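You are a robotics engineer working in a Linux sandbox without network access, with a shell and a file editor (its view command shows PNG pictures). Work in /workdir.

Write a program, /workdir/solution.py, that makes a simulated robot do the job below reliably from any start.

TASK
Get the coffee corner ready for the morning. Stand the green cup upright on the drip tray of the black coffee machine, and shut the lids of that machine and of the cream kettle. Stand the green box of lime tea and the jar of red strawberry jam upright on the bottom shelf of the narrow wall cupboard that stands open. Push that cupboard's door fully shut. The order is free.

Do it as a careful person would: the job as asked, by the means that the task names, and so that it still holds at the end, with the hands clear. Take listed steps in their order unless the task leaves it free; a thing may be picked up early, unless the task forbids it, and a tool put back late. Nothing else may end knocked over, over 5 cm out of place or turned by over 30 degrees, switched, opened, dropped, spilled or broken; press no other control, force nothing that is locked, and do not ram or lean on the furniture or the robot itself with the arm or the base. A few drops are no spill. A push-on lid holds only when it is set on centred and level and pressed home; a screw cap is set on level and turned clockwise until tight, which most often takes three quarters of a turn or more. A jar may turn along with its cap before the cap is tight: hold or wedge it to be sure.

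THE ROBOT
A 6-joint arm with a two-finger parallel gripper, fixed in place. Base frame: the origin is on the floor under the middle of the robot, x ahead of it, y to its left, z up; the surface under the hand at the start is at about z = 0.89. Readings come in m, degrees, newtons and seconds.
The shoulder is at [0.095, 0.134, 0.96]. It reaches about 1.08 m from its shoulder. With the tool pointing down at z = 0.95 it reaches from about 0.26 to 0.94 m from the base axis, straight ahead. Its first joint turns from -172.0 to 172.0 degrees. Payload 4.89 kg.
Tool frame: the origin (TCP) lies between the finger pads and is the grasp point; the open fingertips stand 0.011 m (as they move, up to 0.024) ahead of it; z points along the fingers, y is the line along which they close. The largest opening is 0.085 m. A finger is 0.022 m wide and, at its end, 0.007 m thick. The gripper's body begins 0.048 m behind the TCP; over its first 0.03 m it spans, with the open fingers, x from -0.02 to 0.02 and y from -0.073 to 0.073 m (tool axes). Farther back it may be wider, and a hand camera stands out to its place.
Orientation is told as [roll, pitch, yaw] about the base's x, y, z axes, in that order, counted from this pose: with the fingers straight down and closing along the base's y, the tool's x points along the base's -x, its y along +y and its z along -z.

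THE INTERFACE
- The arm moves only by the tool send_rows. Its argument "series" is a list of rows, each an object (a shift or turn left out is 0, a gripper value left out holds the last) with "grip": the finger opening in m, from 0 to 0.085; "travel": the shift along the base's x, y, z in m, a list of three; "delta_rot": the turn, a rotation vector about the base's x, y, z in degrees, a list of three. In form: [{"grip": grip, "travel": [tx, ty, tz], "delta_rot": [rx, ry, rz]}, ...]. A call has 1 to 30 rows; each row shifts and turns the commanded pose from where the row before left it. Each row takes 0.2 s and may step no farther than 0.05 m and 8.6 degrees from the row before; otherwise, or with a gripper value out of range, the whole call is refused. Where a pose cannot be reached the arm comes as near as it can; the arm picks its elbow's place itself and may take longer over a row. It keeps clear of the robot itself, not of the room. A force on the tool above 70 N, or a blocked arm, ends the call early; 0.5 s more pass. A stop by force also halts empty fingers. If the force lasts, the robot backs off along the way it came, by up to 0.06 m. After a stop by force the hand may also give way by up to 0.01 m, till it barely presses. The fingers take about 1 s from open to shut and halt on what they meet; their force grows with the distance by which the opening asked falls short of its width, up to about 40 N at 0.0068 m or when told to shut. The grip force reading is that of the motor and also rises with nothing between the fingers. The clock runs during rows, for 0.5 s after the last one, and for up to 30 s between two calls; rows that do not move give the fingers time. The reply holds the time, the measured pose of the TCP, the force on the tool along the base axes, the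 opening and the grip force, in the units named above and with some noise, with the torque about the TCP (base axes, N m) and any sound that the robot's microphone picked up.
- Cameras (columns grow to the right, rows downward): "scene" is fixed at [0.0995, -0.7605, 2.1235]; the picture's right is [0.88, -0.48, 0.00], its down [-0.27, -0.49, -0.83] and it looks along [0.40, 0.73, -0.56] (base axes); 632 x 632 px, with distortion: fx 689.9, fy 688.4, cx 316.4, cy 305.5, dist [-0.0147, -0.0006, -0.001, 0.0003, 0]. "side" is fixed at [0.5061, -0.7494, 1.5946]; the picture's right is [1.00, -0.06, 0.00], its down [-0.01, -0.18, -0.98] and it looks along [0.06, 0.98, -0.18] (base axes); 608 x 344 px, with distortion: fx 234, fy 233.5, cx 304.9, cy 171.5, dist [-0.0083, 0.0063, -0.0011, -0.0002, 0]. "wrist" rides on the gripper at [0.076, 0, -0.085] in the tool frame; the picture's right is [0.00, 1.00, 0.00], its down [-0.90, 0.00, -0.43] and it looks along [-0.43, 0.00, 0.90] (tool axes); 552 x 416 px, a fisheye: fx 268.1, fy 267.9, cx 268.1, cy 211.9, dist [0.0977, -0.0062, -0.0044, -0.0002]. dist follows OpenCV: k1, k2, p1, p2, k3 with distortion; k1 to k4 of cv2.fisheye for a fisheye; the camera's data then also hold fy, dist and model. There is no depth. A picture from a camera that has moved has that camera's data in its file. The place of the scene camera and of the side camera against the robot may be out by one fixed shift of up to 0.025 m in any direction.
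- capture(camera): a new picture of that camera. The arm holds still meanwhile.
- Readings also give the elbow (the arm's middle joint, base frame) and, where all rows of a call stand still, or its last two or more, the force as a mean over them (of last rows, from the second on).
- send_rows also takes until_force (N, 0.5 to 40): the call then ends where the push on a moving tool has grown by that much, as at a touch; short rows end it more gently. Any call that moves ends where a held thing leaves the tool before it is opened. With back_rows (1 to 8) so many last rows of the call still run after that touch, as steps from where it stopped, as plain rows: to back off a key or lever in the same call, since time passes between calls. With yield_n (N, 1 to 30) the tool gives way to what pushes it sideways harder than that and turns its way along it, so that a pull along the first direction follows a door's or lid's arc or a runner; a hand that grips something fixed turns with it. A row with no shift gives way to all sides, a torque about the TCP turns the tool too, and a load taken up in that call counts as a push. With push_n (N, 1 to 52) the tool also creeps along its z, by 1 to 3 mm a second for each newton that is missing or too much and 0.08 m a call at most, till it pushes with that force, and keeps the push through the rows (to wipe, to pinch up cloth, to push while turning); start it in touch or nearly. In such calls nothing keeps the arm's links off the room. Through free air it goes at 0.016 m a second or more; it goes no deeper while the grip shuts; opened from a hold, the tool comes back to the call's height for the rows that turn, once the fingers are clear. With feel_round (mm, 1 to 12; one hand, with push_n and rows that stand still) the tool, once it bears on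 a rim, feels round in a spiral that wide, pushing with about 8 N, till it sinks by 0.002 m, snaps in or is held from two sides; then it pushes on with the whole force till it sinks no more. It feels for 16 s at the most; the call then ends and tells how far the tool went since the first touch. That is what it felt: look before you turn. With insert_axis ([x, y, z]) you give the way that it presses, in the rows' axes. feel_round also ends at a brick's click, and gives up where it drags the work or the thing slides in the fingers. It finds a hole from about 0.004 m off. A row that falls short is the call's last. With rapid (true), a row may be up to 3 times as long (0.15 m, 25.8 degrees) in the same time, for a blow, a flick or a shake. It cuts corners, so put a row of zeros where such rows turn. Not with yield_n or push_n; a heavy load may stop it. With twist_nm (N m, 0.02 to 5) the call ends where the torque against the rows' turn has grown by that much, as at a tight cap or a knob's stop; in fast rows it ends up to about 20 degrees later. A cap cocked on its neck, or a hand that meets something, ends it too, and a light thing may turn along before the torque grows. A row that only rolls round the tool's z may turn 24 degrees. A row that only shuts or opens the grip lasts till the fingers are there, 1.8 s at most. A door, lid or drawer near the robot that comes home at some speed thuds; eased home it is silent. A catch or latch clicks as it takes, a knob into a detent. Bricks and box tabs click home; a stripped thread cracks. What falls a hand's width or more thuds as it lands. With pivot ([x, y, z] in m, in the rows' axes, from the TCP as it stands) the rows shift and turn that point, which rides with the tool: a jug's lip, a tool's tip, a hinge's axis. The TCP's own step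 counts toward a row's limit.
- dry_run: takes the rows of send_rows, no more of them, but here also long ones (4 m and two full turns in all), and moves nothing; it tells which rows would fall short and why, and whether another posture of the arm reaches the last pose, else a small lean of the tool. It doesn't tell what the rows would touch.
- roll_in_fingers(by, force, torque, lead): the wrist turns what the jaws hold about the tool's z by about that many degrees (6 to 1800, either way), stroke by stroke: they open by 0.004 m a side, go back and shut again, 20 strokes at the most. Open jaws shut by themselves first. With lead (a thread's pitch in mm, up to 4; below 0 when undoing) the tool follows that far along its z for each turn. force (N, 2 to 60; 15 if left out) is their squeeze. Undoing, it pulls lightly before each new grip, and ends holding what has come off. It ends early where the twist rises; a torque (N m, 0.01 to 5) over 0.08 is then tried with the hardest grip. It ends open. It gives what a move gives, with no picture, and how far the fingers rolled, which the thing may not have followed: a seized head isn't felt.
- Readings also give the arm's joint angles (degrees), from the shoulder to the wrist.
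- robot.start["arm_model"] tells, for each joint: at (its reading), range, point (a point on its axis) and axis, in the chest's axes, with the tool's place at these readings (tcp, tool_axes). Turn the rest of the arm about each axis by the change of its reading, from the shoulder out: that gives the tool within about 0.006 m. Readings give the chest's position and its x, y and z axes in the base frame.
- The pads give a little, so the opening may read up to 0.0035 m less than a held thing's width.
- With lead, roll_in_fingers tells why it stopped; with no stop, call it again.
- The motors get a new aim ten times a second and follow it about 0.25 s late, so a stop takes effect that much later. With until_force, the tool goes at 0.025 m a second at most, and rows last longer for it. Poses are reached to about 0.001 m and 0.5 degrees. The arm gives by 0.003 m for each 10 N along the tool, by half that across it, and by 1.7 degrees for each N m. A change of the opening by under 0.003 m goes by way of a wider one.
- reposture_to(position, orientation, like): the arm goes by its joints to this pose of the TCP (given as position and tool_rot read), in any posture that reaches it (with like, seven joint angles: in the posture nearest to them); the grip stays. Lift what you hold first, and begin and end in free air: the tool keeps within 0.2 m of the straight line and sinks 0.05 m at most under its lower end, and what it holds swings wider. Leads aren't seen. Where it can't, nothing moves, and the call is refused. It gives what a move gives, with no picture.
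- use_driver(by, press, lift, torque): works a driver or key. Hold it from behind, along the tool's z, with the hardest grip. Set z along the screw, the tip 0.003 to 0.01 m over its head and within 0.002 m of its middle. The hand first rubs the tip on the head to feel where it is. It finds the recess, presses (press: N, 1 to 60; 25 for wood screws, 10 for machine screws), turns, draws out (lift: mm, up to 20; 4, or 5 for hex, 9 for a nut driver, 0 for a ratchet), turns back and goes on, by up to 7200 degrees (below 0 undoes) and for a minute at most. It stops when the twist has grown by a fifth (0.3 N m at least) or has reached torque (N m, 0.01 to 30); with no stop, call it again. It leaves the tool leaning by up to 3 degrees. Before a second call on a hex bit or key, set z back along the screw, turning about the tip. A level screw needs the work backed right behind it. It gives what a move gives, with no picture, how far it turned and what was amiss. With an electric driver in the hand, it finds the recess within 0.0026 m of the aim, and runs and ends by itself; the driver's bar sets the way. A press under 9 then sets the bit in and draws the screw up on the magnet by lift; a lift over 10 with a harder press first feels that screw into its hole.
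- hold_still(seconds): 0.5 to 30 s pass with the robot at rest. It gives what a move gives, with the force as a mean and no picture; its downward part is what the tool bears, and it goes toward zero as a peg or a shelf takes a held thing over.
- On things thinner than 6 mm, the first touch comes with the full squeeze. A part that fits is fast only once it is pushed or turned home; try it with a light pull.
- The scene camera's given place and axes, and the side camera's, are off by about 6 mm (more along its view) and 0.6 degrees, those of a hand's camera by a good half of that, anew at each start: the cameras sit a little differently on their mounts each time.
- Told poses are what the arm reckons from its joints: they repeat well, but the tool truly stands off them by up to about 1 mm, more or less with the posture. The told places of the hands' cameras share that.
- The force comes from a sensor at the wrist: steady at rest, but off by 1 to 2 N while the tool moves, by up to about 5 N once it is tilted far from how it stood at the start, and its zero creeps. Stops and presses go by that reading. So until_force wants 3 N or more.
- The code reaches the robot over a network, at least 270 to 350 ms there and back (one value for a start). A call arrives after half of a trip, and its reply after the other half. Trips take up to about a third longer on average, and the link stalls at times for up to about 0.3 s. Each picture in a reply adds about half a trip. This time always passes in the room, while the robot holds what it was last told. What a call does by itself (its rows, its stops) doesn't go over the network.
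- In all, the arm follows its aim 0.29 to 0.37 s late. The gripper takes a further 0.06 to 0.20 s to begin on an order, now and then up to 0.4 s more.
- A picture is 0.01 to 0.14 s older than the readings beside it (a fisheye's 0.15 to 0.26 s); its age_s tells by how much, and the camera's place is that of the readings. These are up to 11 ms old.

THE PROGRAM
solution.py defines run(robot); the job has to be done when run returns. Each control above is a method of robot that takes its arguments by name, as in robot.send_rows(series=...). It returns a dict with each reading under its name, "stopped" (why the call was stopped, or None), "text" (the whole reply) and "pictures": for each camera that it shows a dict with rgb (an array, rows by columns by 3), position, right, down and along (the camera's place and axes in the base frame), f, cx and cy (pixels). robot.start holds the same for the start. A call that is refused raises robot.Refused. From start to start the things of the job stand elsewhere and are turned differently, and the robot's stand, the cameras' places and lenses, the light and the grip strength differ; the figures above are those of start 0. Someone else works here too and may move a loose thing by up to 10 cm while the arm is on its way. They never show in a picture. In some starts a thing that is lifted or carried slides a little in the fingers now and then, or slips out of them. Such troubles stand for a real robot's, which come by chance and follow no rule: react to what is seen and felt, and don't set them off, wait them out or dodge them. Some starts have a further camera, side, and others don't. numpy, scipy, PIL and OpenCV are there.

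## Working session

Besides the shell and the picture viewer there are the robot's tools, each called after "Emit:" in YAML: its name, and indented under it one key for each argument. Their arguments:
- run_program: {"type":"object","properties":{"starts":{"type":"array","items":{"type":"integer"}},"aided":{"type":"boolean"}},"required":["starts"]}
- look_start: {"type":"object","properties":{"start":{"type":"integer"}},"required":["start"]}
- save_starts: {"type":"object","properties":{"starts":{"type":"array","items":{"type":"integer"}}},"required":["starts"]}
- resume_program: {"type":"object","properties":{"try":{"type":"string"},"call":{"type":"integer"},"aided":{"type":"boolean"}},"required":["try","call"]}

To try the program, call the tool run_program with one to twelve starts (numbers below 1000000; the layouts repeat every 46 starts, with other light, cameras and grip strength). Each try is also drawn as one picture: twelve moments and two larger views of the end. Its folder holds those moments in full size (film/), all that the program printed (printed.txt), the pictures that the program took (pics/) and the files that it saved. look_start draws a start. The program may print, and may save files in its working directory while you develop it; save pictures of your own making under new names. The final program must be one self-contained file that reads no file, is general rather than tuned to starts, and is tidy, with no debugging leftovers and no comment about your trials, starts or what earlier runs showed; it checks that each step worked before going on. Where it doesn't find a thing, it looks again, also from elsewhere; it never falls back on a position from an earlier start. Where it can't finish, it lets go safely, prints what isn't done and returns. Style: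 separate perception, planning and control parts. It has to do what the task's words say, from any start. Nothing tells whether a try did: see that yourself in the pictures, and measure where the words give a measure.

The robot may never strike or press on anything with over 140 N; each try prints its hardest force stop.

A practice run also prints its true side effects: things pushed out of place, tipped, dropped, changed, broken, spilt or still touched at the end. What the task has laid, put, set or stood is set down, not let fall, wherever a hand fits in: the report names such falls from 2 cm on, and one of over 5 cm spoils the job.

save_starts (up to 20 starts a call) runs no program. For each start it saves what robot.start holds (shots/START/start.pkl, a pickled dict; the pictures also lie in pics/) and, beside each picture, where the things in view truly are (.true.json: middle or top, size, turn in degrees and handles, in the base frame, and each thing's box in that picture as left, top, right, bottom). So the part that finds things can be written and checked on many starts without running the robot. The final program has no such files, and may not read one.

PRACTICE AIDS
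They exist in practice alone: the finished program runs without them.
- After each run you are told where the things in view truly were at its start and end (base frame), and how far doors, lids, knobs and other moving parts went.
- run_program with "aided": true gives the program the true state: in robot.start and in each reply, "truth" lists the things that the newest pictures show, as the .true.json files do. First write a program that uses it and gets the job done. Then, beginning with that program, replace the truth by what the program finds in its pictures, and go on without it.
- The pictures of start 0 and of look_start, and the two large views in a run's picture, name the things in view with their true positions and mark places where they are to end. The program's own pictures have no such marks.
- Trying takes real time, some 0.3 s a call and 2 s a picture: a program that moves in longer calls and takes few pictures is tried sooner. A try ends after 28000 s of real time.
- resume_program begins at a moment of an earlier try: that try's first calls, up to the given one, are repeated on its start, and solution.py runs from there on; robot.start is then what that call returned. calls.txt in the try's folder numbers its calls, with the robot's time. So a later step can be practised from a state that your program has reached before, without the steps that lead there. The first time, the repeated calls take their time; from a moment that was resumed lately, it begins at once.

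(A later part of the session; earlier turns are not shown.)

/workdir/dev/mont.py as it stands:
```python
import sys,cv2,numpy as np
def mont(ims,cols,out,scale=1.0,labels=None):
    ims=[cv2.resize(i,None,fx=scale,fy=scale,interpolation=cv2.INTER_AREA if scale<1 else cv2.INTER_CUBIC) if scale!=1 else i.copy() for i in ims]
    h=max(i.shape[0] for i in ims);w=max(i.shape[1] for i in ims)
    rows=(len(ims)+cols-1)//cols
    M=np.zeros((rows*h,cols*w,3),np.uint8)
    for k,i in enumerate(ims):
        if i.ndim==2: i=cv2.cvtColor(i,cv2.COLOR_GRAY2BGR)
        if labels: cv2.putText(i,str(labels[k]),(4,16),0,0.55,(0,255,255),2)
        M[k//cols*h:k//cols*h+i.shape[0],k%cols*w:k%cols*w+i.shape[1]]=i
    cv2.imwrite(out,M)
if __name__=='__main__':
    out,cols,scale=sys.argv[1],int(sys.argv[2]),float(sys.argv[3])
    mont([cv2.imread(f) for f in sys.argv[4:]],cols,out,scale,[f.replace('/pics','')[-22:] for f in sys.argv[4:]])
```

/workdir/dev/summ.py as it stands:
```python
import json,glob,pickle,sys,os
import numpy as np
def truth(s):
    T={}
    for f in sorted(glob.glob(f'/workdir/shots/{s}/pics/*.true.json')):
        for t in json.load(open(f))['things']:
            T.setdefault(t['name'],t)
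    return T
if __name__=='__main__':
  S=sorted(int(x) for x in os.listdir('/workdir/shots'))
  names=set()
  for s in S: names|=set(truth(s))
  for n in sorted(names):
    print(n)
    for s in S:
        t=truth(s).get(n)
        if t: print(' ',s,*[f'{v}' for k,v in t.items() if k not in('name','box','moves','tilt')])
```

```bash
cd /workdir; cat src/d_plan.py
```

```text
# ======================================================================================
# Planning
# ======================================================================================

SHOULDER = np.array([0.06, 0.0, 0.96])
UPPER_ARM, FOREARM, WRIST_OFFSET, WRIST_LINK, HAND_LENGTH = 0.425, 0.392, 0.134, 0.1, 0.242
JOINT_RANGE = np.array([(-165, 165), (-60, 100), (6, 163), (15, 271), (12, 147), (-172, 172)])
ROOM_PER_DEGREE = np.array([2, 2, 2, 4, 8, 3]) / 1000    # a joint's distance from its limit, as a clearance
STAND = [block((-0.14, 0.17), (-0.23, 0.13), (0, 0.8)), post(0.06, 0, 0.075, (0, 1.03)),
         post(-0.08, -0.2, 0.06, (0, 1.6)), post(-0.05, -0.21, 0.11, (1.5, 1.66))]
LEAST_ROOM, FAIR_ROOM, AMPLE_ROOM = 0.004, 0.011, 0.022
POSE_SCALE = np.array([1, 1, 1, 0.004, 0.004])      # metres that a unit of each pose part counts


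def solve_arm(poses):
    """Joint angles for the poses (elbow up), the slack that the joints have left, and
    spheres round the upper arm, the forearm and the wrist as (centres, radius)."""
    axes = tool_axes(poses)
    fingers = axes[..., 2]
    centre = poses[:, :3] - HAND_LENGTH * fingers - SHOULDER
    spread = norm(centre[:, :2])
    q1 = np.arctan2(centre[:, 1], centre[:, 0]) - np.arcsin(np.minimum(WRIST_OFFSET / spread, 1))
    out = np.c_[np.cos(q1), np.sin(q1), 0 * q1]
    side = np.cross(Z, out)
    q5 = np.arccos(np.clip(dot(fingers, side), -1, 1))
    dip = np.arctan2(-dot(fingers, out), -fingers[:, 2])
    link = out * np.cos(dip)[:, None] - Z * np.sin(dip)[:, None]
    wrist = centre - WRIST_LINK * link - WRIST_OFFSET * side
    q3 = np.arccos(np.clip((dot(wrist, wrist) - UPPER_ARM ** 2 - FOREARM ** 2) / (2 * UPPER_ARM * FOREARM), -1, 1))
    q2 = np.arctan2(dot(wrist, out), wrist[:, 2]) - np.arctan2(FOREARM * np.sin(q3), UPPER_ARM + FOREARM * np.cos(q3))
    q6 = np.arctan2(dot(axes[..., 0], np.cross(link, fingers)), -dot(axes[..., 0], link))
    joints = np.degrees(np.c_[q1, q2, q3, q2 + q3 - dip, q5, q6])
    middle = JOINT_RANGE.mean(1)
    joints = wrap(joints - middle) + middle
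    slack = (ROOM_PER_DEGREE * np.minimum(joints - JOINT_RANGE[:, 0], JOINT_RANGE[:, 1] - joints)).min(1)
    slack = np.minimum(slack, spread - WRIST_OFFSET - 0.03)

    def row(a, b, count):
        return SHOULDER + np.linspace(a, b, count, axis=1)

    elbow = UPPER_ARM * (out * np.sin(q2)[:, None] + Z * np.cos(q2)[:, None])
    knee = wrist + WRIST_OFFSET * side
    upper = np.hstack([row(0.45 * elbow + 0.138 * side, elbow + 0.138 * side, 4), row(elbow, elbow + 0.07 * side, 2)])
    fore = row(elbow + 0.007 * side, wrist + 0.007 * side, 9)
    joint = np.hstack([row(wrist - 0.01 * side, knee, 4), row(knee - 0.018 * link, knee + 0.05 * link, 2)])
    return joints, slack, [(upper, 0.066), (fore, 0.048), (joint, 0.044)]


def between(a, b, step=0.012):
    return np.linspace(a, b, int(norm((b - a) * POSE_SCALE) / step) + 2)


def along(corners, step=0.012):
    return np.vstack([between(a, b, step) for a, b in zip(corners, corners[1:])])


def unwound(pose):
    """The same pose, with the heading counted so that the last joint need not cross its gap."""
    first_joint = solve_arm(pose[None])[0][0, 0]
    return np.r_[pose[:3], first_joint + wrap(pose[3] - first_joint), pose[4]]


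class Space:
    """The room as the arm meets it with a certain opening and load (points in the tool frame)."""

    def __init__(self, solids, opening=OPEN, load=np.zeros((0, 3))):
        self.solids = solids + STAND
        self.hand = np.vstack([hand_spheres(opening), np.c_[load, np.zeros(len(load))]])

    def hand_points(self, poses):
        return poses[:, None, :3] + self.hand[:, :3] @ tool_axes(poses).transpose(0, 2, 1)

    def room(self, poses):
        """For each pose the least clearance, or the joints' slack where that is less."""
        shape, poses = np.shape(poses)[:-1], np.reshape(poses, (-1, 5))
        _, room, links = solve_arm(poses)
        hand = self.hand_points(poses)
        outer = self.hand[:, 2] > -0.13
        for centres, radius in links[:2]:
            gaps = norm(hand[:, outer, None] - centres[:, None]) - self.hand[outer, 3, None] - radius
            room = np.minimum(room, gaps.min((1, 2)))
        points = np.hstack([hand] + [centres for centres, _ in links])
        radii = np.concatenate([self.hand[:, 3]] + [np.full(c.shape[1], r) for c, r in links])
        for solid in self.solids:
            live = room > -0.03
            room[live] = np.minimum(room[live], (solid.distance(points[live]) - radii).min(1))
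        return room.reshape(shape)

    def route(self, start, goal):
        """Corner poses of a free way; near its ends it need be no roomier than they are."""
        ends = np.array([unwound(start), unwound(goal)])
        end_room = self.room(ends) - 0.003

        def free_part(a, b):
            poses = between(a, b)
            jumps = np.abs(np.diff(solve_arm(poses)[0], axis=0)).max(1) > 15
            wanted = (end_room + 0.12 * norm((poses[1:, None] - ends) * POSE_SCALE)).min(1)
            blocked = jumps | (self.room(poses[1:]) < np.minimum(wanted, margin))
            return poses[:np.argmax(np.r_[blocked, True]) + 1], not blocked.any()

        for margin in (AMPLE_ROOM, FAIR_ROOM) if end_room[1] > -0.002 else ():
            way = grow_trees(ends, free_part)
            if way:
                return straighten(way, lambda a, b: free_part(a, b)[1])
        raise Failed("no free way for the arm")


def grow_trees(ends, free_part):
    """Grows a tree of free straight moves from each end until the two meet."""
    if free_part(*ends)[1]:
        return list(ends)
    random = np.random.default_rng(0)
    trees = [[[ends[0]]], [[ends[1]]]]
    for attempt in range(250):
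        play = np.array([0.2, 0.2, 0.2, 50, 40]) * min(1, 0.4 + attempt / 50)
        aim = random.uniform(ends.min(0) - play, ends.max(0) + play)
        for tree in trees[::(-1) ** attempt]:
            way = min(tree, key=lambda way: norm((way[-1] - aim) * POSE_SCALE))
            part, arrived = free_part(way[-1], aim)
            aim = part[-1 if arrived else 2 * (len(part) - 1) // 3]
            tree.append(way if np.array_equal(aim, way[-1]) else way + [aim])
        if arrived:
            return trees[0][-1] + trees[1][-1][-2::-1]
    return None


def straighten(way, free):
    """Drops the corners that aren't needed and draws the others toward the straight line."""
    for share in (1, 1, 0.5, 1, 0.5, 0.25, 0.25, 1):
        for i in range(len(way) - 2, 0, -1):
            line = between(way[i - 1], way[i + 1])
            foot = line[np.argmin(norm((line - way[i]) * POSE_SCALE))]
            corner = way[i] + share * (foot - way[i])
            if free(way[i - 1], corner) and free(corner, way[i + 1]):
                way[i:i + 1] = [] if share == 1 else [corner]
    return way


# ---- Picking and placing -------------------------------------------------------------

STAND_OFF, LIFT, HOVER = 0.075, 0.03, 0.013
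SIDE_PITCHES = {BOX: (18, 21, 24, 27, 30), JAR: (21, 23, 25, 27, 30), CUP: (30, 35, 40, 45)}
STEEP_PITCHES = (90, 70, 55)


@dataclass
class Spot:
    """A place for a thing's foot, and how far before it the thing is lined up on the level."""
    point: np.ndarray
    headings: np.ndarray
    run_in: float
    bonus: float = 0.0


@dataclass
class Transfer:
    kind: Kind
    grasp: np.ndarray
    spot: Spot
    heading: float
    room: float


def grasp_width(kind, hold):
    """The width between the jaws of a thing whose frame in the tool frame is `hold`."""
    return 2 * kind.body.rounding if kind.round else 2 * kind.body.half[np.argmax(np.abs(hold.axes[1]))]


def standing_grasp(kind, frame, heading, pitch):
    """Jaws on the flanks, as deep as the palm allows."""
    cos, sin = np.cos(np.radians(pitch)), np.sin(np.radians(pitch))
    if kind.round:
        short, height = 0.004 * cos, kind.height - (0.029 if kind is JAR else 0.022)
    else:
        short, height = 0.018 * cos, kind.height - 0.024 - 0.016 * cos ** 2
    return shifted(np.r_[frame.origin, heading, pitch], up=height, away=short + 0.004 * sin * cos)


def standing_grasps(kind, frame, pitches):
    headings = np.arange(0, 360, 10) if kind.round else frame.yaw + np.array([0, 180])
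    return [standing_grasp(kind, frame, heading, pitch) for heading, pitch in grid(headings, pitches)]


def lying_grasps(kind, frame):
    """Grasps from which a quarter turn about the jaws' line stands the thing up."""
    top = frame.axes[:, 2]
    heading = np.degrees(np.arctan2(top[1], top[0]))
    point = frame((0, 0, kind.height - 0.03))
    point[2] += 0.003 if kind.round else 0.012
    return [np.r_[point, heading, pitch] for pitch in (125, 135, 145)]


def set_down_pose(hold, point, heading):
    """The pose that stands the held thing upright on a point."""
    up = hold.axes[:, 2]
    return pose_with(hold.origin, point, heading, np.degrees(np.arctan2(-up[2], -up[0])))


def way_in(final, spot):
    """Line-up pose and hovering pose before a set-down."""
    return [shifted(final, up=HOVER + (0.006 if spot.run_in else 0.025), away=spot.run_in), shifted(final, up=HOVER)]


def way_out(final, spot):
    if spot.run_in:
        return [final, shifted(final, up=0.012, away=0.05), shifted(final, up=0.02, away=spot.run_in)]
    return [final, shifted(final, back=STAND_OFF / 2), shifted(final, back=STAND_OFF)]


def grasp_rooms(scene, kind, grasps):
    space = Space(scene.solids(without=kind) + placed(kind.handle, scene.things[kind]))
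    ways = [[shifted(grasp, back=back) for back in np.linspace(0, STAND_OFF, 4)] + [shifted(grasp, up=LIFT)]
            for grasp in grasps]
    return space.room(np.array(ways)).min(1)


def best_set_down(scene, kind, hold, spots):
    """The spot and heading that leave the most room."""
    solids = scene.solids(without=kind)
    options = [(spot, heading, set_down_pose(hold, spot.point, heading)) for spot in spots for heading in spot.headings]
    loaded = Space(solids, grasp_width(kind, hold), hold(kind.hull[kind.hull[:, 2] > 0]))
    rooms = np.minimum(
        loaded.room(np.array([np.linspace(*way_in(final, spot), 4) for spot, _, final in options])).min(1),
        Space(solids).room(np.array([way_out(final, spot) for spot, _, final in options])).min(1))
    best = np.argmax(np.minimum(rooms, AMPLE_ROOM) + 0.01 * rooms + [spot.bonus for spot, _, _ in options])
    return options[best][0], options[best][1], rooms[best]


def grasp_merits(grasps, rooms):
    """Room counts up to a point; beyond it, grasps that point away from the robot are better."""
    grasps = np.array(grasps)
    bearing = np.degrees(np.arctan2(grasps[:, 1], grasps[:, 0]))
    return np.minimum(rooms, AMPLE_ROOM) - 3e-5 * np.abs(wrap(grasps[:, 3] - bearing))


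def best_transfer(scene, kind, grasps, spots):
    """The grasp and set-down whose tighter end has the most room, or None."""
    best, best_merit, set_downs = None, -np.inf, {}
    rooms = grasp_rooms(scene, kind, grasps)
    merits = grasp_merits(grasps, rooms)
    for i in [i for i in np.argsort(-merits) if rooms[i] >= LEAST_ROOM][:30]:
        hold = tool_frame(grasps[i]).inverse() @ scene.things[kind]
        key = i if kind.handle else grasps[i][4]
        if key not in set_downs:
            set_downs[key] = best_set_down(scene, kind, hold, spots)
        spot, heading, room = set_downs[key]
        merit = min(room, rooms[i], AMPLE_ROOM) + 0.3 * (merits[i] + min(room, AMPLE_ROOM))
        if room >= LEAST_ROOM and merit > best_merit:
            best, best_merit = Transfer(kind, grasps[i], spot, heading, min(room, rooms[i])), merit
    return best


def is_home(scene, kind):
    """Whether the thing stands upright where the job wants it."""
    frame = scene.things.get(kind)
    if frame is None or frame.tilt > 8:
        return False
    if kind is CUP:
        return norm(scene.brewer.local(frame.origin) - (0, 0, TRAY_Z)) < 0.018
    x, y, z = scene.kitchen.local(frame(kind.hull)).T
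    return abs(z.min() - SHELF_Z) < 0.01 and y.min() > 0.03 and -0.39 < x.min() and x.max() < 0


def home_spots(scene, kind):
    if kind is CUP:
        return [Spot(scene.brewer((0, 0, TRAY_Z)), scene.brewer.yaw + np.arange(10, 140, 10), 0.11)]
    first = not any(is_home(scene, other) for other in (BOX, JAR) if other is not kind)
    xs = (-0.175, -0.16, -0.145) if first else (-0.295, -0.285, -0.27, -0.25, -0.2, -0.15, -0.11)
    depth = 0.055 + kind.body.half[0]
    headings = scene.kitchen.yaw + np.arange(55, 105, 7)
    return [Spot(scene.kitchen((x, depth, SHELF_Z)), headings, 0.145, 0.2 * (x - xs[0]) * first) for x in xs]


def plan_home(scene, kind):
    frame = scene.things[kind]
    if frame.tilt > 20:
        return None
    return best_transfer(scene, kind, standing_grasps(kind, frame, SIDE_PITCHES[kind]), home_spots(scene, kind))


def plan_restand(scene, kind):
    """A move to another place and turn on the counter, from where the thing can be taken home."""
    frame = scene.things[kind]
    grasps = lying_grasps(kind, frame) if frame.tilt > 20 else standing_grasps(kind, frame, STEEP_PITCHES)
    rooms = grasp_rooms(scene, kind, grasps)
    order = [i for i in np.argsort(-grasp_merits(grasps, rooms)) if rooms[i] >= LEAST_ROOM][:8]
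    if not order:
        return None
    turns = {BOX: np.arange(0, 180, 15), CUP: np.arange(0, 360, 30), JAR: [0]}[kind]
    others = scene.solids(without=kind)[1:]
    targets = [scene.kitchen @ Frame.level(x, y, COUNTER_Z, yaw)
               for x, y, yaw in grid(np.arange(-0.52, -0.05, 0.05), (-0.19, -0.14, -0.09), turns)]
    targets = [t for t in targets if min(solid.distance(t(kind.hull)).min() for solid in others) > 0.025]
    targets.sort(key=lambda t: norm(t.origin - frame.origin) + 0.0005 * abs(wrap(t.yaw - frame.yaw)))
    best = None
    for target in targets:
        options = []
        for i in order:
            hold = tool_frame(grasps[i]).inverse() @ frame
            twist = (tool_frame(set_down_pose(hold, target.origin, 0)) @ hold).yaw
            alike = {BOX: [0, 180], CUP: [0], JAR: np.arange(0, 360, 30)}[kind]
            spot = Spot(target.origin, target.yaw - twist + np.array(alike), 0)
            _, heading, room = best_set_down(scene, kind, hold, [spot])
            options.append(Transfer(kind, grasps[i], spot, heading, min(room, rooms[i])))
            if room >= AMPLE_ROOM:
                break
        move = max(options, key=lambda option: option.room)
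        onward = move.room > (best.room if best else LEAST_ROOM) and plan_home(scene.with_thing(kind, target), kind)
        if onward and (best is None or onward.room > best.room):
            best = replace(move, room=min(move.room, onward.room))
            if best.room >= min(FAIR_ROOM + 0.002, rooms[order[0]]):
                break
    return best


def plan_next_move(scene, kinds):
    """The next transfer for these things: straight home where there is fair room for that."""
    direct = [plan for plan in (plan_home(scene, kind) for kind in kinds) if plan]
    fair = [plan for plan in direct if plan.room >= FAIR_ROOM]
    if fair:
        return fair[0]
    best = max(direct, key=lambda plan: plan.room, default=None)
    for kind in kinds:
        plan = plan_restand(scene, kind)
        if plan and (best is None or plan.room > best.room + 0.003):
            return plan
    return best


# ---- Looking -------------------------------------------------------------------------

CLEAR_SIGHT = np.array([-0.14, 0, 0.99])        # the hand camera's line of sight past the fingers


def plan_looks(space, target, heading, pitch, distance):
    """Poses with room from which the hand camera sees the target, the nearest to the wish first."""
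    changes = grid(range(-70, 71, 10), range(-30, 31, 10), (-0.08, -0.04, 0, 0.04, 0.08))
    changes = changes[np.argsort(norm(changes * (1, 1.3, 300)))]
    poses = np.array([pose_with(HAND_CAMERA + d * CLEAR_SIGHT, target, h, p)
                      for h, p, d in changes + (heading, pitch, distance)])
    return poses[space.room(poses) >= AMPLE_ROOM]


# ---- Shutting flaps ------------------------------------------------------------------

@dataclass
class Stroke:
    """How the fingers push a flap: their opening, how far they reach in to it, and for each of two
    angles the fingertips' spot in its frame and the headings and pitches to try."""
    opening: float
    reach_in: float
    angles: tuple
    spots: tuple
    headings: tuple
    pitches: tuple


STROKES = {
    BREWER_LID: [Stroke(0.0, 0.015, (75, 0), ((0.15, 0.03, 0), (0.125, 0.03, 0)),
                        ((70, 80, 90),) * 2, ((18, 22, 26), (45, 55)))],
    KETTLE_LID: [Stroke(0.05, 0.04, (75, 0), ((0.07, 0.01, 0),) * 2, ((82, 90), (90,)), ((35, 45), (50, 60)))],
    # The fingertips first swing the door round from below its lower edge, then push on its face.
    DOOR: [Stroke(0.0, 0.06, (90, 20), ((0.28, 0, 0.012), (0.22, 0, 0.012)),
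                  (range(10, 61, 10), range(50, 101, 10)), ((-65, -60, -55), (-60, -55, -50))),
           Stroke(0.0, 0.05, (31, 0), ((0.24, 0, 0.03),) * 2, ((80, 90, 100), (60, 70, 80, 90)), ((-35, -25),) * 2)],
}
START_GAP, PRESS_GAP = 0.018, 0.008


def plan_stroke(scene, flap):
    """The next stroke, and its poses from a stand-off round the flap's arc to just short of its end."""
    angle = scene.angles[flap]
    stroke = next((stroke for stroke in STROKES[flap] if angle > stroke.angles[1] + 11), STROKES[flap][-1])
    options = grid(stroke.headings[0], stroke.pitches[0], stroke.headings[1], stroke.pitches[1])
    options[:, ::2] += getattr(scene, flap.owner).yaw
    space = Space(scene.solids(without=flap), stroke.opening)
    tip = (0.011 + finger_advance(stroke.opening)) * Z

    def bearing_on(angle, gap):
        """Poses whose fingers stand off the flap by the gap, and the room that they leave."""
        share = np.interp(angle, stroke.angles[::-1], (0, 1))
        frame = scene.flap_frame(flap, angle)
        spot = frame(np.array([share, 1 - share]) @ stroke.spots)
        poses = np.array([pose_with(tip, spot, *(share * o[:2] + (1 - share) * o[2:])) for o in options])
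        for _ in range(8):
            gaps = np.min([s.distance(space.hand_points(poses)) for s in placed(flap.solids, frame)], 0) - space.hand[:, 3]
            poses[:, :3] += np.outer(gap - gaps[:, :8].min(1), frame.axes[:, 1])
        only_fingers_bear = Space(placed(flap.solids, frame), stroke.opening).room(poses) > min(gap, FAIR_ROOM) - 0.003
        return poses, np.where(only_fingers_bear, space.room(poses), 0)

    arc = np.linspace(angle, stroke.angles[1], 2 + int(abs(angle - stroke.angles[1]) / 6))
    steps = [bearing_on(angle, START_GAP)] + [bearing_on(a, 0) for a in arc[1:-1]] + [bearing_on(arc[-1], PRESS_GAP)]
    stand_offs = np.array([shifted(pose, back=stroke.reach_in) for pose in steps[0][0]])
    steps.insert(0, (stand_offs, space.room(stand_offs)))
    ways, rooms = np.stack([poses for poses, _ in steps], 1), np.min([room for _, room in steps], 0)
    travel = np.array([np.abs(np.diff(solve_arm(way)[0], axis=0)).sum() for way in ways])
    best = np.argmax(np.minimum(rooms, AMPLE_ROOM + 0.008) - 1e-5 * travel)
    if rooms[best] < LEAST_ROOM:
        raise Failed(f"no room to push the {flap.name}")
    return stroke, ways[best]
```

```bash
cd /workdir; cat src/e_control.py dev/aided2.py dev/spy.py dev/common.py
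```

```text
# ======================================================================================
# Control
# ======================================================================================

FREE_STEP, LOADED_STEP, GENTLE_STEP, FEELING_STEP = 0.04, 0.026, 0.012, 0.004   # travel per row
ROWS_PER_RUN, SETTLE_ROWS = 23, 2
TOOL_AT_ZERO = np.diag([-1.0, 1.0, -1.0])


class Arm:
    """Turns ways of poses into rows and keeps the latest readings."""

    def __init__(self, robot):
        self.robot, self.reading = robot, robot.start

    @property
    def frame(self):
        rotation = Rotation.from_euler("xyz", self.reading["tool_rot"], degrees=True)
        return Frame(self.reading["position"], rotation.as_matrix() @ TOOL_AT_ZERO)

    @property
    def pose(self):
        x, y, z = self.frame.axes.T
        return np.r_[self.frame.origin, np.degrees([np.arctan2(-y[0], y[1]), np.arctan2(-z[2], -x[2])])]

    @property
    def opening(self):
        return self.reading["opening"]

    def _send(self, rows, **options):
        self.reading = self.robot.send_rows(series=rows, **options)
        return self.reading["stopped"]

    def grip(self, opening):
        return self._send([{"grip": float(np.clip(opening, 0, OPEN))}] * 2)

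    def force(self):
        """The mean force on the tool at rest."""
        self.reading = self.robot.hold_still(seconds=0.5)
        return np.array(self.reading["wrist_force"])

    def glide(self, poses, step, until_force=None):
        """Moves through the poses with a soft start and end. Returns why it stopped early, or None."""
        corners = np.vstack([self.pose, poses])
        corners[0] = unwound(corners[0])
        corners[1:, 3] += unwound(corners[1])[3] - corners[1, 3]
        way = along(corners, 0.003)
        steps = np.abs(np.diff(way, axis=0))
        turn_step = min(7.0, 300 * step)
        rows = np.max([norm(steps[:, :3]) / step, norm(steps[:, 3:]) / turn_step,
                       np.abs(wrap(np.diff(solve_arm(way)[0], axis=0))).max(1) / (1.4 * turn_step)], 0)
        clock = np.r_[0, np.cumsum(rows)]
        marks = np.linspace(0, clock[-1], int(clock[-1] / ROWS_PER_RUN) + 2)
        for begin, end in zip(marks, marks[1:]):
            speeds = np.convolve(np.ones(int(end - begin) + 1), np.ones(4 if step > GENTLE_STEP else 2))
            ticks = begin + (end - begin) * np.cumsum(speeds) / speeds.sum()
            targets = np.array([np.interp(ticks, clock, column) for column in way.T]).T
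            stopped = self._run([tool_frame(pose) for pose in targets], until_force)
            if stopped:
                return stopped
        return None

    def _run(self, frames, until_force):
        rows, last = [], self.frame
        for frame in frames + frames[-1:] * SETTLE_ROWS:
            rotation = Rotation.from_matrix(frame.axes @ last.axes.T).as_rotvec(degrees=True)
            rows.append({"travel": (frame.origin - last.origin).tolist(), "delta_rot": rotation.tolist()})
            last = frame
        stopped = self._send(rows, **({"until_force": until_force} if until_force else {}))
        return stopped or ("fell short" if norm(self.frame.origin - last.origin) > 0.012 else None)

    def travel(self, corners, step):
        """Moves from corner to corner of a route, halting at each."""
        for corner in corners[1:]:
            stopped = self.glide([corner], step)
            if stopped:
                return stopped
        return None



NAMES={CUP:'coffee cup',JAR:'jam jar',BOX:'lime tea box',BREWER_LID:'coffee brewer lid',KETTLE_LID:'kettle lid',DOOR:'narrow wall cupboard door'}
SURVEY=[((-0.3,-0.13,0.89),80,80,0.37),((-0.2,0.08,1.08),85,35,0.40),((-0.25,0.08,1.12),35,30,0.38),((-0.14,-0.05,1.5),65,-25,0.40)]
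def run(robot):
    np.set_printoptions(precision=4,suppress=True,linewidth=200)
    robot=Spy(robot);arm=Arm(robot);say=robot.say
    things=lambda t:{x['name']:x for x in t}
    T=things(robot.start['truth'])
    yaw=T['coffee brewer cup tray']['yaw']+6 if 'coffee brewer cup tray' in T else T['narrow wall cupboard bottom shelf']['yaw']
    K=Frame.level(*T['narrow wall cupboard door']['pivot'][:2],0,yaw)
    sc=Scene(K,K@Frame.level(-0.301,0.023,0,-6),K@Frame.level(-0.106,0.087,0,-10)@Frame((0,0.059,0)),{BREWER_LID:75,KETTLE_LID:75,DOOR:90})
    lying=set()
    def look(tag,cam='wrist'):
        robot.tag=tag
        r=robot.capture(camera=cam);T=things(r['truth'])
        for k in KINDS:
            if NAMES[k] in T:
                t=T[NAMES[k]];sc.things[k]=Frame.level(*t['centre'][:2],t['foot_top_z'][0],t['yaw'])@Frame((-0.0195*(k is CUP),0,0))
                if t['tilt']>30 or t['centre'][2]<0.8: lying.add(k)
        for f in FLAPS:
            if NAMES[f] in T: sc.angles[f]=T[NAMES[f]]['now']
    def go(p,step=FREE_STEP,space=None):
        return arm.travel((space or Space(sc.solids(),arm.opening)).route(arm.pose,p),step)
    def view(tag,target,h,p,d):
        for pose in plan_looks(Space(sc.solids(),arm.opening),K(target),K.yaw+h,p,d)[:4]:
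            try: go(pose);break
            except Failed as e: say('look failed',e)
        say('view',tag,K.local(pose[:3]),wrap(pose[3]-K.yaw),pose[4]);look(tag)
    def lost(k):
        print('LOST',k.name);look('lost '+k.name);look('lost','scene');arm.grip(OPEN);arm.glide([shifted(arm.pose,back=0.06)],GENTLE_STEP);look('lost2 '+k.name)
    for i,v in enumerate(SURVEY): view(f'survey{i}',*v)
    for n in range(9):
      try:
        kinds=[k for k in KINDS if not is_home(sc,k) and k not in lying]
        if not kinds:break
        if n: view('over',*SURVEY[0])
        p=plan_next_move(sc,kinds)
        if p is None: print('NO PLAN');break
        k=p.kind;say('PLAN',k.name,p.grasp,p.spot.point,p.heading,p.room)
        f0=sc.things[k]
        go(shifted(p.grasp,back=STAND_OFF));look('pre '+k.name)
        if norm(sc.things[k].origin-f0.origin)>0.003: print('MOVED',k.name);continue
        arm.glide([p.grasp],GENTLE_STEP,6);arm.grip(0.0575 if k is BOX else 0)
        look('gripped '+k.name);hold=arm.frame.inverse()@sc.things[k]
        if arm.glide([shifted(p.grasp,up=LIFT)],GENTLE_STEP): lost(k);continue
        look('lifted '+k.name)
        fin=set_down_pose(hold,p.spot.point,p.heading);a,b=way_in(fin,p.spot)
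        if go(a,LOADED_STEP,Space(sc.solids(without=k),arm.opening,hold(k.hull))): lost(k);continue
        sc.things[k]=arm.frame@hold;look('held '+k.name);hold=arm.frame.inverse()@sc.things[k]
        if norm(hold.origin)>0.13: lost(k);continue
        fin=set_down_pose(hold,p.spot.point,p.heading);a,b=way_in(fin,p.spot)
        arm.glide([a,b],GENTLE_STEP,8);look('hover '+k.name)
        arm.glide([shifted(fin,up=-0.008)],0.002,3.5);say('touch',arm.pose[:3]-fin[:3])
        sc.things[k]=arm.frame@hold
        arm.grip(OPEN);arm.glide(way_out(arm.pose,p.spot)[1:],GENTLE_STEP);look('placed '+k.name)
      except Failed as e: print('FAILED',e);arm.grip(OPEN);break
    for f in FLAPS+(DOOR,):
        say('FLAP',f.name,sc.angles[f]);st,w=plan_stroke(sc,f)
        arm.grip(st.opening);go(w[0]);look('flap0 '+f.name)
        arm.glide(w[1:2],GENTLE_STEP,8)
        if arm.glide(w[2:],GENTLE_STEP,12): print('ARC STOP',f.name)
        n=sc.flap_frame(f,st.angles[1]).axes[:,1]
        if st.angles[1]==0:
            arm.glide([w[-1]-np.r_[0.025*n,0,0]],0.002,10);say('press',(arm.pose[:3]-w[-1,:3])@n)
        sc.angles[f]=st.angles[1]
        arm.glide([w[-1]+np.r_[0.012*n,0,0]],GENTLE_STEP);arm.glide([shifted(arm.pose,back=0.05)],GENTLE_STEP);arm.grip(OPEN);look('after '+f.name)
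        if f is DOOR: view('door',*SURVEY[3])
    view('end1',*SURVEY[1]);view('end2',*SURVEY[2]);look('end','scene')


import pickle,sys,time
SPYNAMES=('coffee cup','jam jar','lime tea box')
class Spy:
    def __init__(s,r):
        s.r=r;s.start=r.start;s.Refused=r.Refused;s.n=0;s.last=r.start;s.f=open('log.pkl','wb');s.t=open('calls.log','w');s.tag='start';s.keep(r.start);s.seen={}
    def keep(s,r):
        for cam,p in r['pictures'].items():
            p=dict(p);p['rgb']=cv2.imencode('.png',p['rgb'])[1]
            pickle.dump(dict(n=s.n,tag=s.tag,cam=cam,pic=p,truth=r.get('truth'),reading={k:v for k,v in s.last.items() if k not in('pictures','truth')}),s.f);s.f.flush()
    def say(s,*a): print(*a,file=s.t,flush=True)
    def __getattr__(s,name):
        def call(**kw):
            r=getattr(s.r,name)(**kw);s.n+=1
            f=sys._getframe(1);names=[]
            while f and f.f_code.co_name!='run': names.append(f.f_code.co_name);f=f.f_back
            where='>'.join(names[::-1])
            if name!='capture':
                s.last=r
                extra=[l for l in r['text'].split('\n') if l.split(':')[0] not in ('clock','position','tool_rot','wrist_force','moment','opening','grip_force','joint angles','elbow','chest position','chest axes','mean force',"joints allow a turn about the tool's z of") and not l.startswith('stopped')]
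                s.say(f"  #{s.n} {r['clock']} {where} {len(kw.get('series',[]))}r uf={kw.get('until_force')} p={r['position']} F={r['wrist_force']} o={r['opening']} g={r['grip_force']} {(r['stopped'] or '').split(';')[0]} {extra or ''}")
            else:
                if 'truth' not in r: s.tag=where
                s.keep(r);s.say(f"  #{s.n} capture {kw['camera']} {s.tag}")
            for t in r.get('truth') or []:
                if t['name'] in SPYNAMES:
                    a=Arm(s);a.reading=s.last;c=np.array(t['centre']);rel=a.frame.local(c)
                    if t['name'] in s.seen and norm(c-s.seen[t['name']][0])>0.002 and norm(rel-s.seen[t['name']][1])>0.002:
                        s.say('     TRUTH',t['name'],c,'moved',c-s.seen[t['name']][0],'in hand',rel.round(4),'was',s.seen[t['name']][1].round(4),'tilt',t['tilt'],'foot',t['foot_top_z'][0])
                    s.seen[t['name']]=c,rel
            return r
        return call
import sys,os,json,glob,time,pickle
sys.path.insert(0,'/workdir/dev')
from summ import truth
from mont import mont
src=''.join(open(f).read() for f in sorted(glob.glob('/workdir/src/*.py')))
open('/workdir/dev/_all.py','w').write(src)
from _all import *
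import _all
np.set_printoptions(precision=3,suppress=True,linewidth=200)
NAMES={CUP:'coffee cup',JAR:'jam jar',BOX:'lime tea box'}
def true_scene(s):
    T=truth(s%46)
    a=T['coffee brewer cup tray']['yaw']+6
    K=Frame.level(*T['narrow wall cupboard door']['pivot'][:2],0,a)
    sc=Scene(K,K@Frame.level(-0.301,0.023,0,-6),K@Frame.level(-0.106,0.087,0,-10)@Frame((0,0.059,0)),{BREWER_LID:75,KETTLE_LID:75,DOOR:90})
    for k,n in NAMES.items():
        sc.things[k]=Frame.level(*T[n]['centre'][:2],COUNTER_Z,T[n]['yaw'])@Frame((-0.0195*(k is CUP),0,0))
    return sc

def read_log(run):
    out=[]
    with open(f'/workdir/runs/{run}/log.pkl','rb') as f:
        while True:
            try: e=pickle.load(f)
            except EOFError: return out
            e['pic']['rgb']=cv2.imdecode(e['pic']['rgb'],1);out.append(e)
def reading_frame(r):
    return Frame(r["position"], Rotation.from_euler("xyz", r["tool_rot"], degrees=True).as_matrix() @ np.diag([-1.,1,-1]))
MOUNTS=pickle.load(open('/workdir/dev/mounts2.pkl','rb'))
def sift_corr(run):
    x=MOUNTS[run];return Frame(x[:3],Rotation.from_rotvec(x[3:6]).as_matrix())
def mkview(e,corr=Frame(),mask=True):
    f=reading_frame(e['reading'])
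    v=View(e['pic'],[f(c) for c in hand_clouds(e['reading']['opening'])] if mask and e['cam']=='wrist' else (),corr if e['cam']=='wrist' else Frame());v.rgb=e['pic']['rgb'];return v
def truth_at(e,sc):
    sc=replace(sc,things=dict(sc.things),angles=dict(sc.angles))
    for t in e['truth'] or []:
        for k,n in NAMES.items():
            if t['name']==n: sc.things[k]=Frame.level(*t['centre'],t['yaw'])@Frame((-0.0195*(k is CUP),0,-k.height/2))
        for f,n in zip(FLAPS,('coffee brewer lid','kettle lid','narrow wall cupboard door')):
            if t['name']==n: sc.angles[f]=t['now']
    return sc
def overlay(v,items,scale=2,crop=None,gamma=0.65):
    im=(255*(v.rgb[...,::-1]/255.)**gamma).astype(np.uint8);im[v.mask==0]=im[v.mask==0]*0.8+(40,0,0)
    im=cv2.resize(im,None,fx=scale,fy=scale,interpolation=cv2.INTER_CUBIC);allp=[]
    for k,(o,f) in enumerate(items):
        for part in o.parts:
            p,d=part.trace(f.local(v.frame.origin),o.spacing)
            uv=(v.project(f(p))+.5)*scale-.5;allp.append(uv)
            for u in uv: cv2.circle(im,(int(u[0]*16),int(u[1]*16)),12,[(0,0,255),(0,255,0),(255,0,255),(0,255,255),(255,255,0)][k%5],-1,cv2.LINE_AA,4)
    if crop:
        c=np.vstack(allp);c=(c.min(0)+c.max(0))/2
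        im=cv2.warpAffine(im,np.float32([[1,0,round(crop[0]/2-c[0])],[0,1,round(crop[1]/2-c[1])]]),crop)
    return im[::-1,::-1].copy() if v.fisheye else im
_P=pickle.load(open('/workdir/shots/0/start.pkl','rb'))
_FV=mkview(dict(pic=_P['pictures']['wrist'],cam='wrist',reading=_P));_FC=reading_frame(_P).inverse()@_FV.frame
def fake_view(pose):
    import copy;v=copy.copy(_FV);v.frame=tool_frame(pose)@_FC;return v
```

```bash
cd /workdir; ls runs | tail -30; cat dev/t_wide.py dev/t_held.py dev/t_mount.py dev/t_looks.py dev/t_flap.py dev/t_plan.py dev/par.sh dev/mont.py; ls runs/006_start4*
```

```text
003_start1
004_start1
004_start2
004_start3
005_start3
006_start10
006_start13
006_start15
006_start18
006_start19
006_start22
006_start23
006_start30
006_start4
006_start5
006_start7
006_start8
from common import *
R={k:dict(true=[],false=[],lying=[]) for k in KINDS}
for run in list(MOUNTS)[int(sys.argv[1])::2]:
    sc=true_scene(int(run[9:]));seen=set()
    for e in read_log(run):
        if e['cam']!='wrist':continue
        sc=truth_at(e,sc)
        if e['tag'] in seen or e['tag'].split()[0] not in('survey0','survey1','survey2','pre','placed','end1'): continue
        seen.add(e['tag']);v=mkview(e,sift_corr(run))
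        for k in KINDS:
            f=sc.things[k];s2=replace(sc,things={a:b for a,b in sc.things.items() if a is not k})
            find_thing(s2,k,v);m=DBG[-1];sh=OUTLINES[k].rate([v],f,s2.solids()).shown
            ok=m.frame and norm(m.frame.origin-f.origin)<0.02 and m.frame.tilt<5
            R[k]['true' if ok else 'false'].append(round(float(m.merit),2))
            if len(DBG)>2:R[k]['lying'].append(round(float(DBG[1]),2))
            if (not ok and (m.merit>LEAST_MERIT[k] or sh>0.6)) or (ok and m.merit<LEAST_MERIT[k]*1.15): print(run,e['tag'],k.name,'ok' if ok else 'WRONG',np.round(DBG[:-1],2),'shown %.2f/%.2f'%(sh,m.shown),m.frame and sc.kitchen.local(m.frame.origin),sc.kitchen.local(f.origin),flush=True)
for k in KINDS: print(k.name,'true',sorted(R[k]['true'])[:10],'false',sorted(R[k]['false'])[-8:],'lying',sorted(R[k]['lying'])[-8:])
from common import *
for run in list(MOUNTS)[int(sys.argv[1])::2]:
    sc0=true_scene(int(run[9:]));out=[]
    for e in read_log(run):
        w=e['tag'].split(' ',1)
        if e['cam']!='wrist':continue
        sc=sc0=truth_at(e,sc0)
        if w[0] in('gripped','lifted','held','hover'):
            v=mkview(e,sift_corr(run));k=[k for k in KINDS if k.name==w[-1]][0];f=sc.things[k];T=reading_frame(e['reading'])
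            if w[0]=='gripped': hold=T.inverse()@f;out.append(f'\n{run[9:]} {k.name[-3:]} p{np.degrees(np.arcsin(-T.axes[2,2])):.0f}')
            m=find_held(k,v,T,hold);g=m.frame;d=(g.origin-f.origin)*1000;fw=np.cross(T.axes[:,1],Z)
            tt=[t['tilt'] for t in e['truth'] if t['name']==NAMES[k]]
            out.append(f"{d@T.axes[:,1]:.0f},{d@fw:.0f},{d[2]:.0f} {np.degrees(g.axes[:,2]@fw):.0f}d{tt if tt and tt[0]>1 else ''} {m.score:.2f}/{m.shown:.1f}"+(f" SLID{norm((T.inverse()@f).origin-hold.origin)*1000:.0f}" if norm((T.inverse()@f).origin-hold.origin)>0.004 else ''))
    print(' | '.join(out),end='',flush=True)
from common import *
E=[]
for run in MOUNTS:
    L=[e for e in read_log(run) if e['cam']=='wrist' and e['tag'][:5] in('start','surve')];out=[]
    for e in L:
        v=mkview(e,mask=False);T=reading_frame(e['reading']);t=time.time()
        m=OPEN_HAND.fit([v],T,(0.003,0.003,0.006,0,0,0),pivot=v.frame)
        C=v.frame;corr=C.inverse()@T@m.frame.inverse()@C
        p=T((0.01,0,-0.025));d=(C@corr).local(p)-(C@sift_corr(run)).local(p);E.append(d);out.append(f'{(d*1000).round(1)} {m.score:.2f}')
    print(run,*out,round(time.time()-t,2))
from common import *
W=eval(sys.argv[2]);uns=int(sys.argv[1])
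top=np.vstack([grid(np.arange(-.57,0,.05),np.arange(-.27,-.04,.05),(0.9,0.98))])
for tg,h,p,d in W:
    R=[]
    for s in (0,1,4,5,8,9,13,14,21,23,27,30):
        sc=true_scene(s);K=sc.kitchen;sp=Space(Scene(K).solids() if uns==1 else replace(sc,angles={DOOR:22}).solids() if uns==2 else sc.solids())
        P=plan_looks(sp,K(tg),K.yaw+h,p,d)
        if not len(P): print('none',s);continue
        v=fake_view(P[0]);e=np.linspace(0,.395,20)[:,None]*X
        R.append([*K.local(v.frame.origin),wrap(P[0,3]-K.yaw),P[0,4],v.shows(K(top)).mean()]+[v.shows(sc.flap_frame(DOOR,a)(e)).mean() for a in(0,22,90)]+[OUTLINES[f].rate([v],sc.flap_frame(f)).shown for f in FLAPS[:2]]+[v.shows(K(grid((-.33,-.25,-.17,-.11),[.09],(1.5,1.6)))).mean()])
    R=np.array(R);print(tg,h,p,d,'\n  ',R.min(0).round(2),'\n  ',R.max(0).round(2))
from common import *
for s in (0,1,2,3,7,10,19,23):
    sc=true_scene(s);sc.things={};K=sc.kitchen
    pose=np.r_[K((-0.33,-0.2,1.1)),K.yaw+60,70]
    for f in FLAPS+(DOOR,):
        t=time.time();st,w=plan_stroke(sc,f)
        r=Space(sc.solids(without=f),st.opening).room(w)
        q=solve_arm(w)[0]
        try: n=len(Space(sc.solids(),st.opening).route(pose,w[0]))
        except Failed as e:n=e
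        arc=np.linspace(sc.angles[f],st.angles[1],len(w)-1)
        sp=Space([],st.opening)
        g=np.min([np.min([x.distance(sp.hand_points(p[None]))[0] for x in placed(f.solids,sc.flap_frame(f,a))],0)-sp.hand[:,3] for p,a in zip(w[1:],arc)],0)
        print(s,f.name[:6],w[0,3:]-[K.yaw,0],w[-1,3:]-[K.yaw,0],r.min().round(3),q[0].round(0),q[-1].round(0),n,(g[:18].reshape(-1,2).min(1)*1000).round(0)[:6],(g[18:].min()*1000).round(0),round(time.time()-t,1))
        sc.angles[f]=st.angles[1];pose=shifted(w[-1],back=0.06)
from common import *
SURVEY=[((-0.3,-0.13,0.89),80,80,0.37),((-0.2,0.08,1.08),85,35,0.40),((-0.25,0.08,1.12),35,30,0.38),((-0.14,-0.05,1.5),65,-25,0.40)]
def sim(s,sc):
    t=time.time();out=[];K=sc.kitchen
    st={'pose':np.r_[pickle.load(open(f'/workdir/shots/{s%34}/start.pkl','rb'))['position'],0,90]}
    def go(p,space=None):
        t=time.time()
        try:
            r=(space or Space(sc.solids())).route(st['pose'],p);L=norm(np.diff(r,axis=0)*POSE_SCALE).sum()/(norm((r[0]-r[-1])*POSE_SCALE)+.01)
            n=str(len(r))+(f'x{L:.1f}' if L>1.6 else '')
        except Failed: n='NOWAY'
        st['pose']=p
        return n+(f'({time.time()-t:.0f}s)' if time.time()-t>3 else '')
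    def view(target,h,p,d): return go(plan_looks(Space(sc.solids()),K(target),K.yaw+h,p,d)[0])
    out.append(','.join(view(*v) for v in SURVEY))
    for n in range(8):
        kinds=[k for k in KINDS if not is_home(sc,k)]
        if not kinds:break
        w0=view(*SURVEY[0])
        p=plan_next_move(sc,kinds)
        if p is None: out.append('NONE '+str([k.name for k in kinds]));break
        hold=tool_frame(p.grasp).inverse()@sc.things[p.kind]
        fin=set_down_pose(hold,p.spot.point,p.heading)
        w1=go(shifted(p.grasp,back=STAND_OFF));st['pose']=shifted(p.grasp,up=LIFT)
        w2=go(way_in(fin,p.spot)[0],Space(sc.solids(without=p.kind),grasp_width(p.kind,hold),hold(p.kind.hull)))
        st['pose']=way_out(fin,p.spot)[-1]
        out.append(f"{p.kind.name[-3:]}{'' if p.spot.run_in else '*'} h{wrap(p.grasp[3]-K.yaw):.0f} p{p.grasp[4]:.0f} r{p.room*1000:.0f} w{w0},{w1},{w2}")
        sc=sc.with_thing(p.kind,tool_frame(fin)@hold)
    o=[]
    for f in FLAPS+(DOOR,):
        k,w=plan_stroke(sc,f);o.append(go(w[0],Space(sc.solids(),k.opening)));sc.angles[f]=k.angles[1]
        st['pose']=shifted(w[-1]+np.r_[0.012*sc.flap_frame(f).axes[:,1],0,0],back=0.05)
        if f is DOOR:o.append(view(*SURVEY[3]))
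    print(s,' | '.join(out+[','.join(o)]),f'{time.time()-t:.0f}s',flush=True)
if __name__=='__main__':
  for s in (map(int,sys.argv[1:]) if sys.argv[1:] else range(34)): sim(s,true_scene(s))
python3 $1 0 ${@:2} > /tmp/a.txt 2>&1 & sleep 2; python3 $1 1 ${@:2} > /tmp/b.txt 2>&1; wait; cat /tmp/a.txt /tmp/b.txt
import sys,cv2,numpy as np
def mont(ims,cols,out,scale=1.0,labels=None):
    ims=[cv2.resize(i,None,fx=scale,fy=scale,interpolation=cv2.INTER_AREA if scale<1 else cv2.INTER_CUBIC) if scale!=1 else i.copy() for i in ims]
    h=max(i.shape[0] for i in ims);w=max(i.shape[1] for i in ims)
    rows=(len(ims)+cols-1)//cols
    M=np.zeros((rows*h,cols*w,3),np.uint8)
    for k,i in enumerate(ims):
        if i.ndim==2: i=cv2.cvtColor(i,cv2.COLOR_GRAY2BGR)
        if labels: cv2.putText(i,str(labels[k]),(4,16),0,0.55,(0,255,255),2)
        M[k//cols*h:k//cols*h+i.shape[0],k%cols*w:k%cols*w+i.shape[1]]=i
    cv2.imwrite(out,M)
if __name__=='__main__':
    out,cols,scale=sys.argv[1],int(sys.argv[2]),float(sys.argv[3])
    mont([cv2.imread(f) for f in sys.argv[4:]],cols,out,scale,[f.replace('/pics','')[-22:] for f in sys.argv[4:]])
calls.log
calls.txt
film
film.png
log.pkl
pics
printed.txt
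solution.py
```

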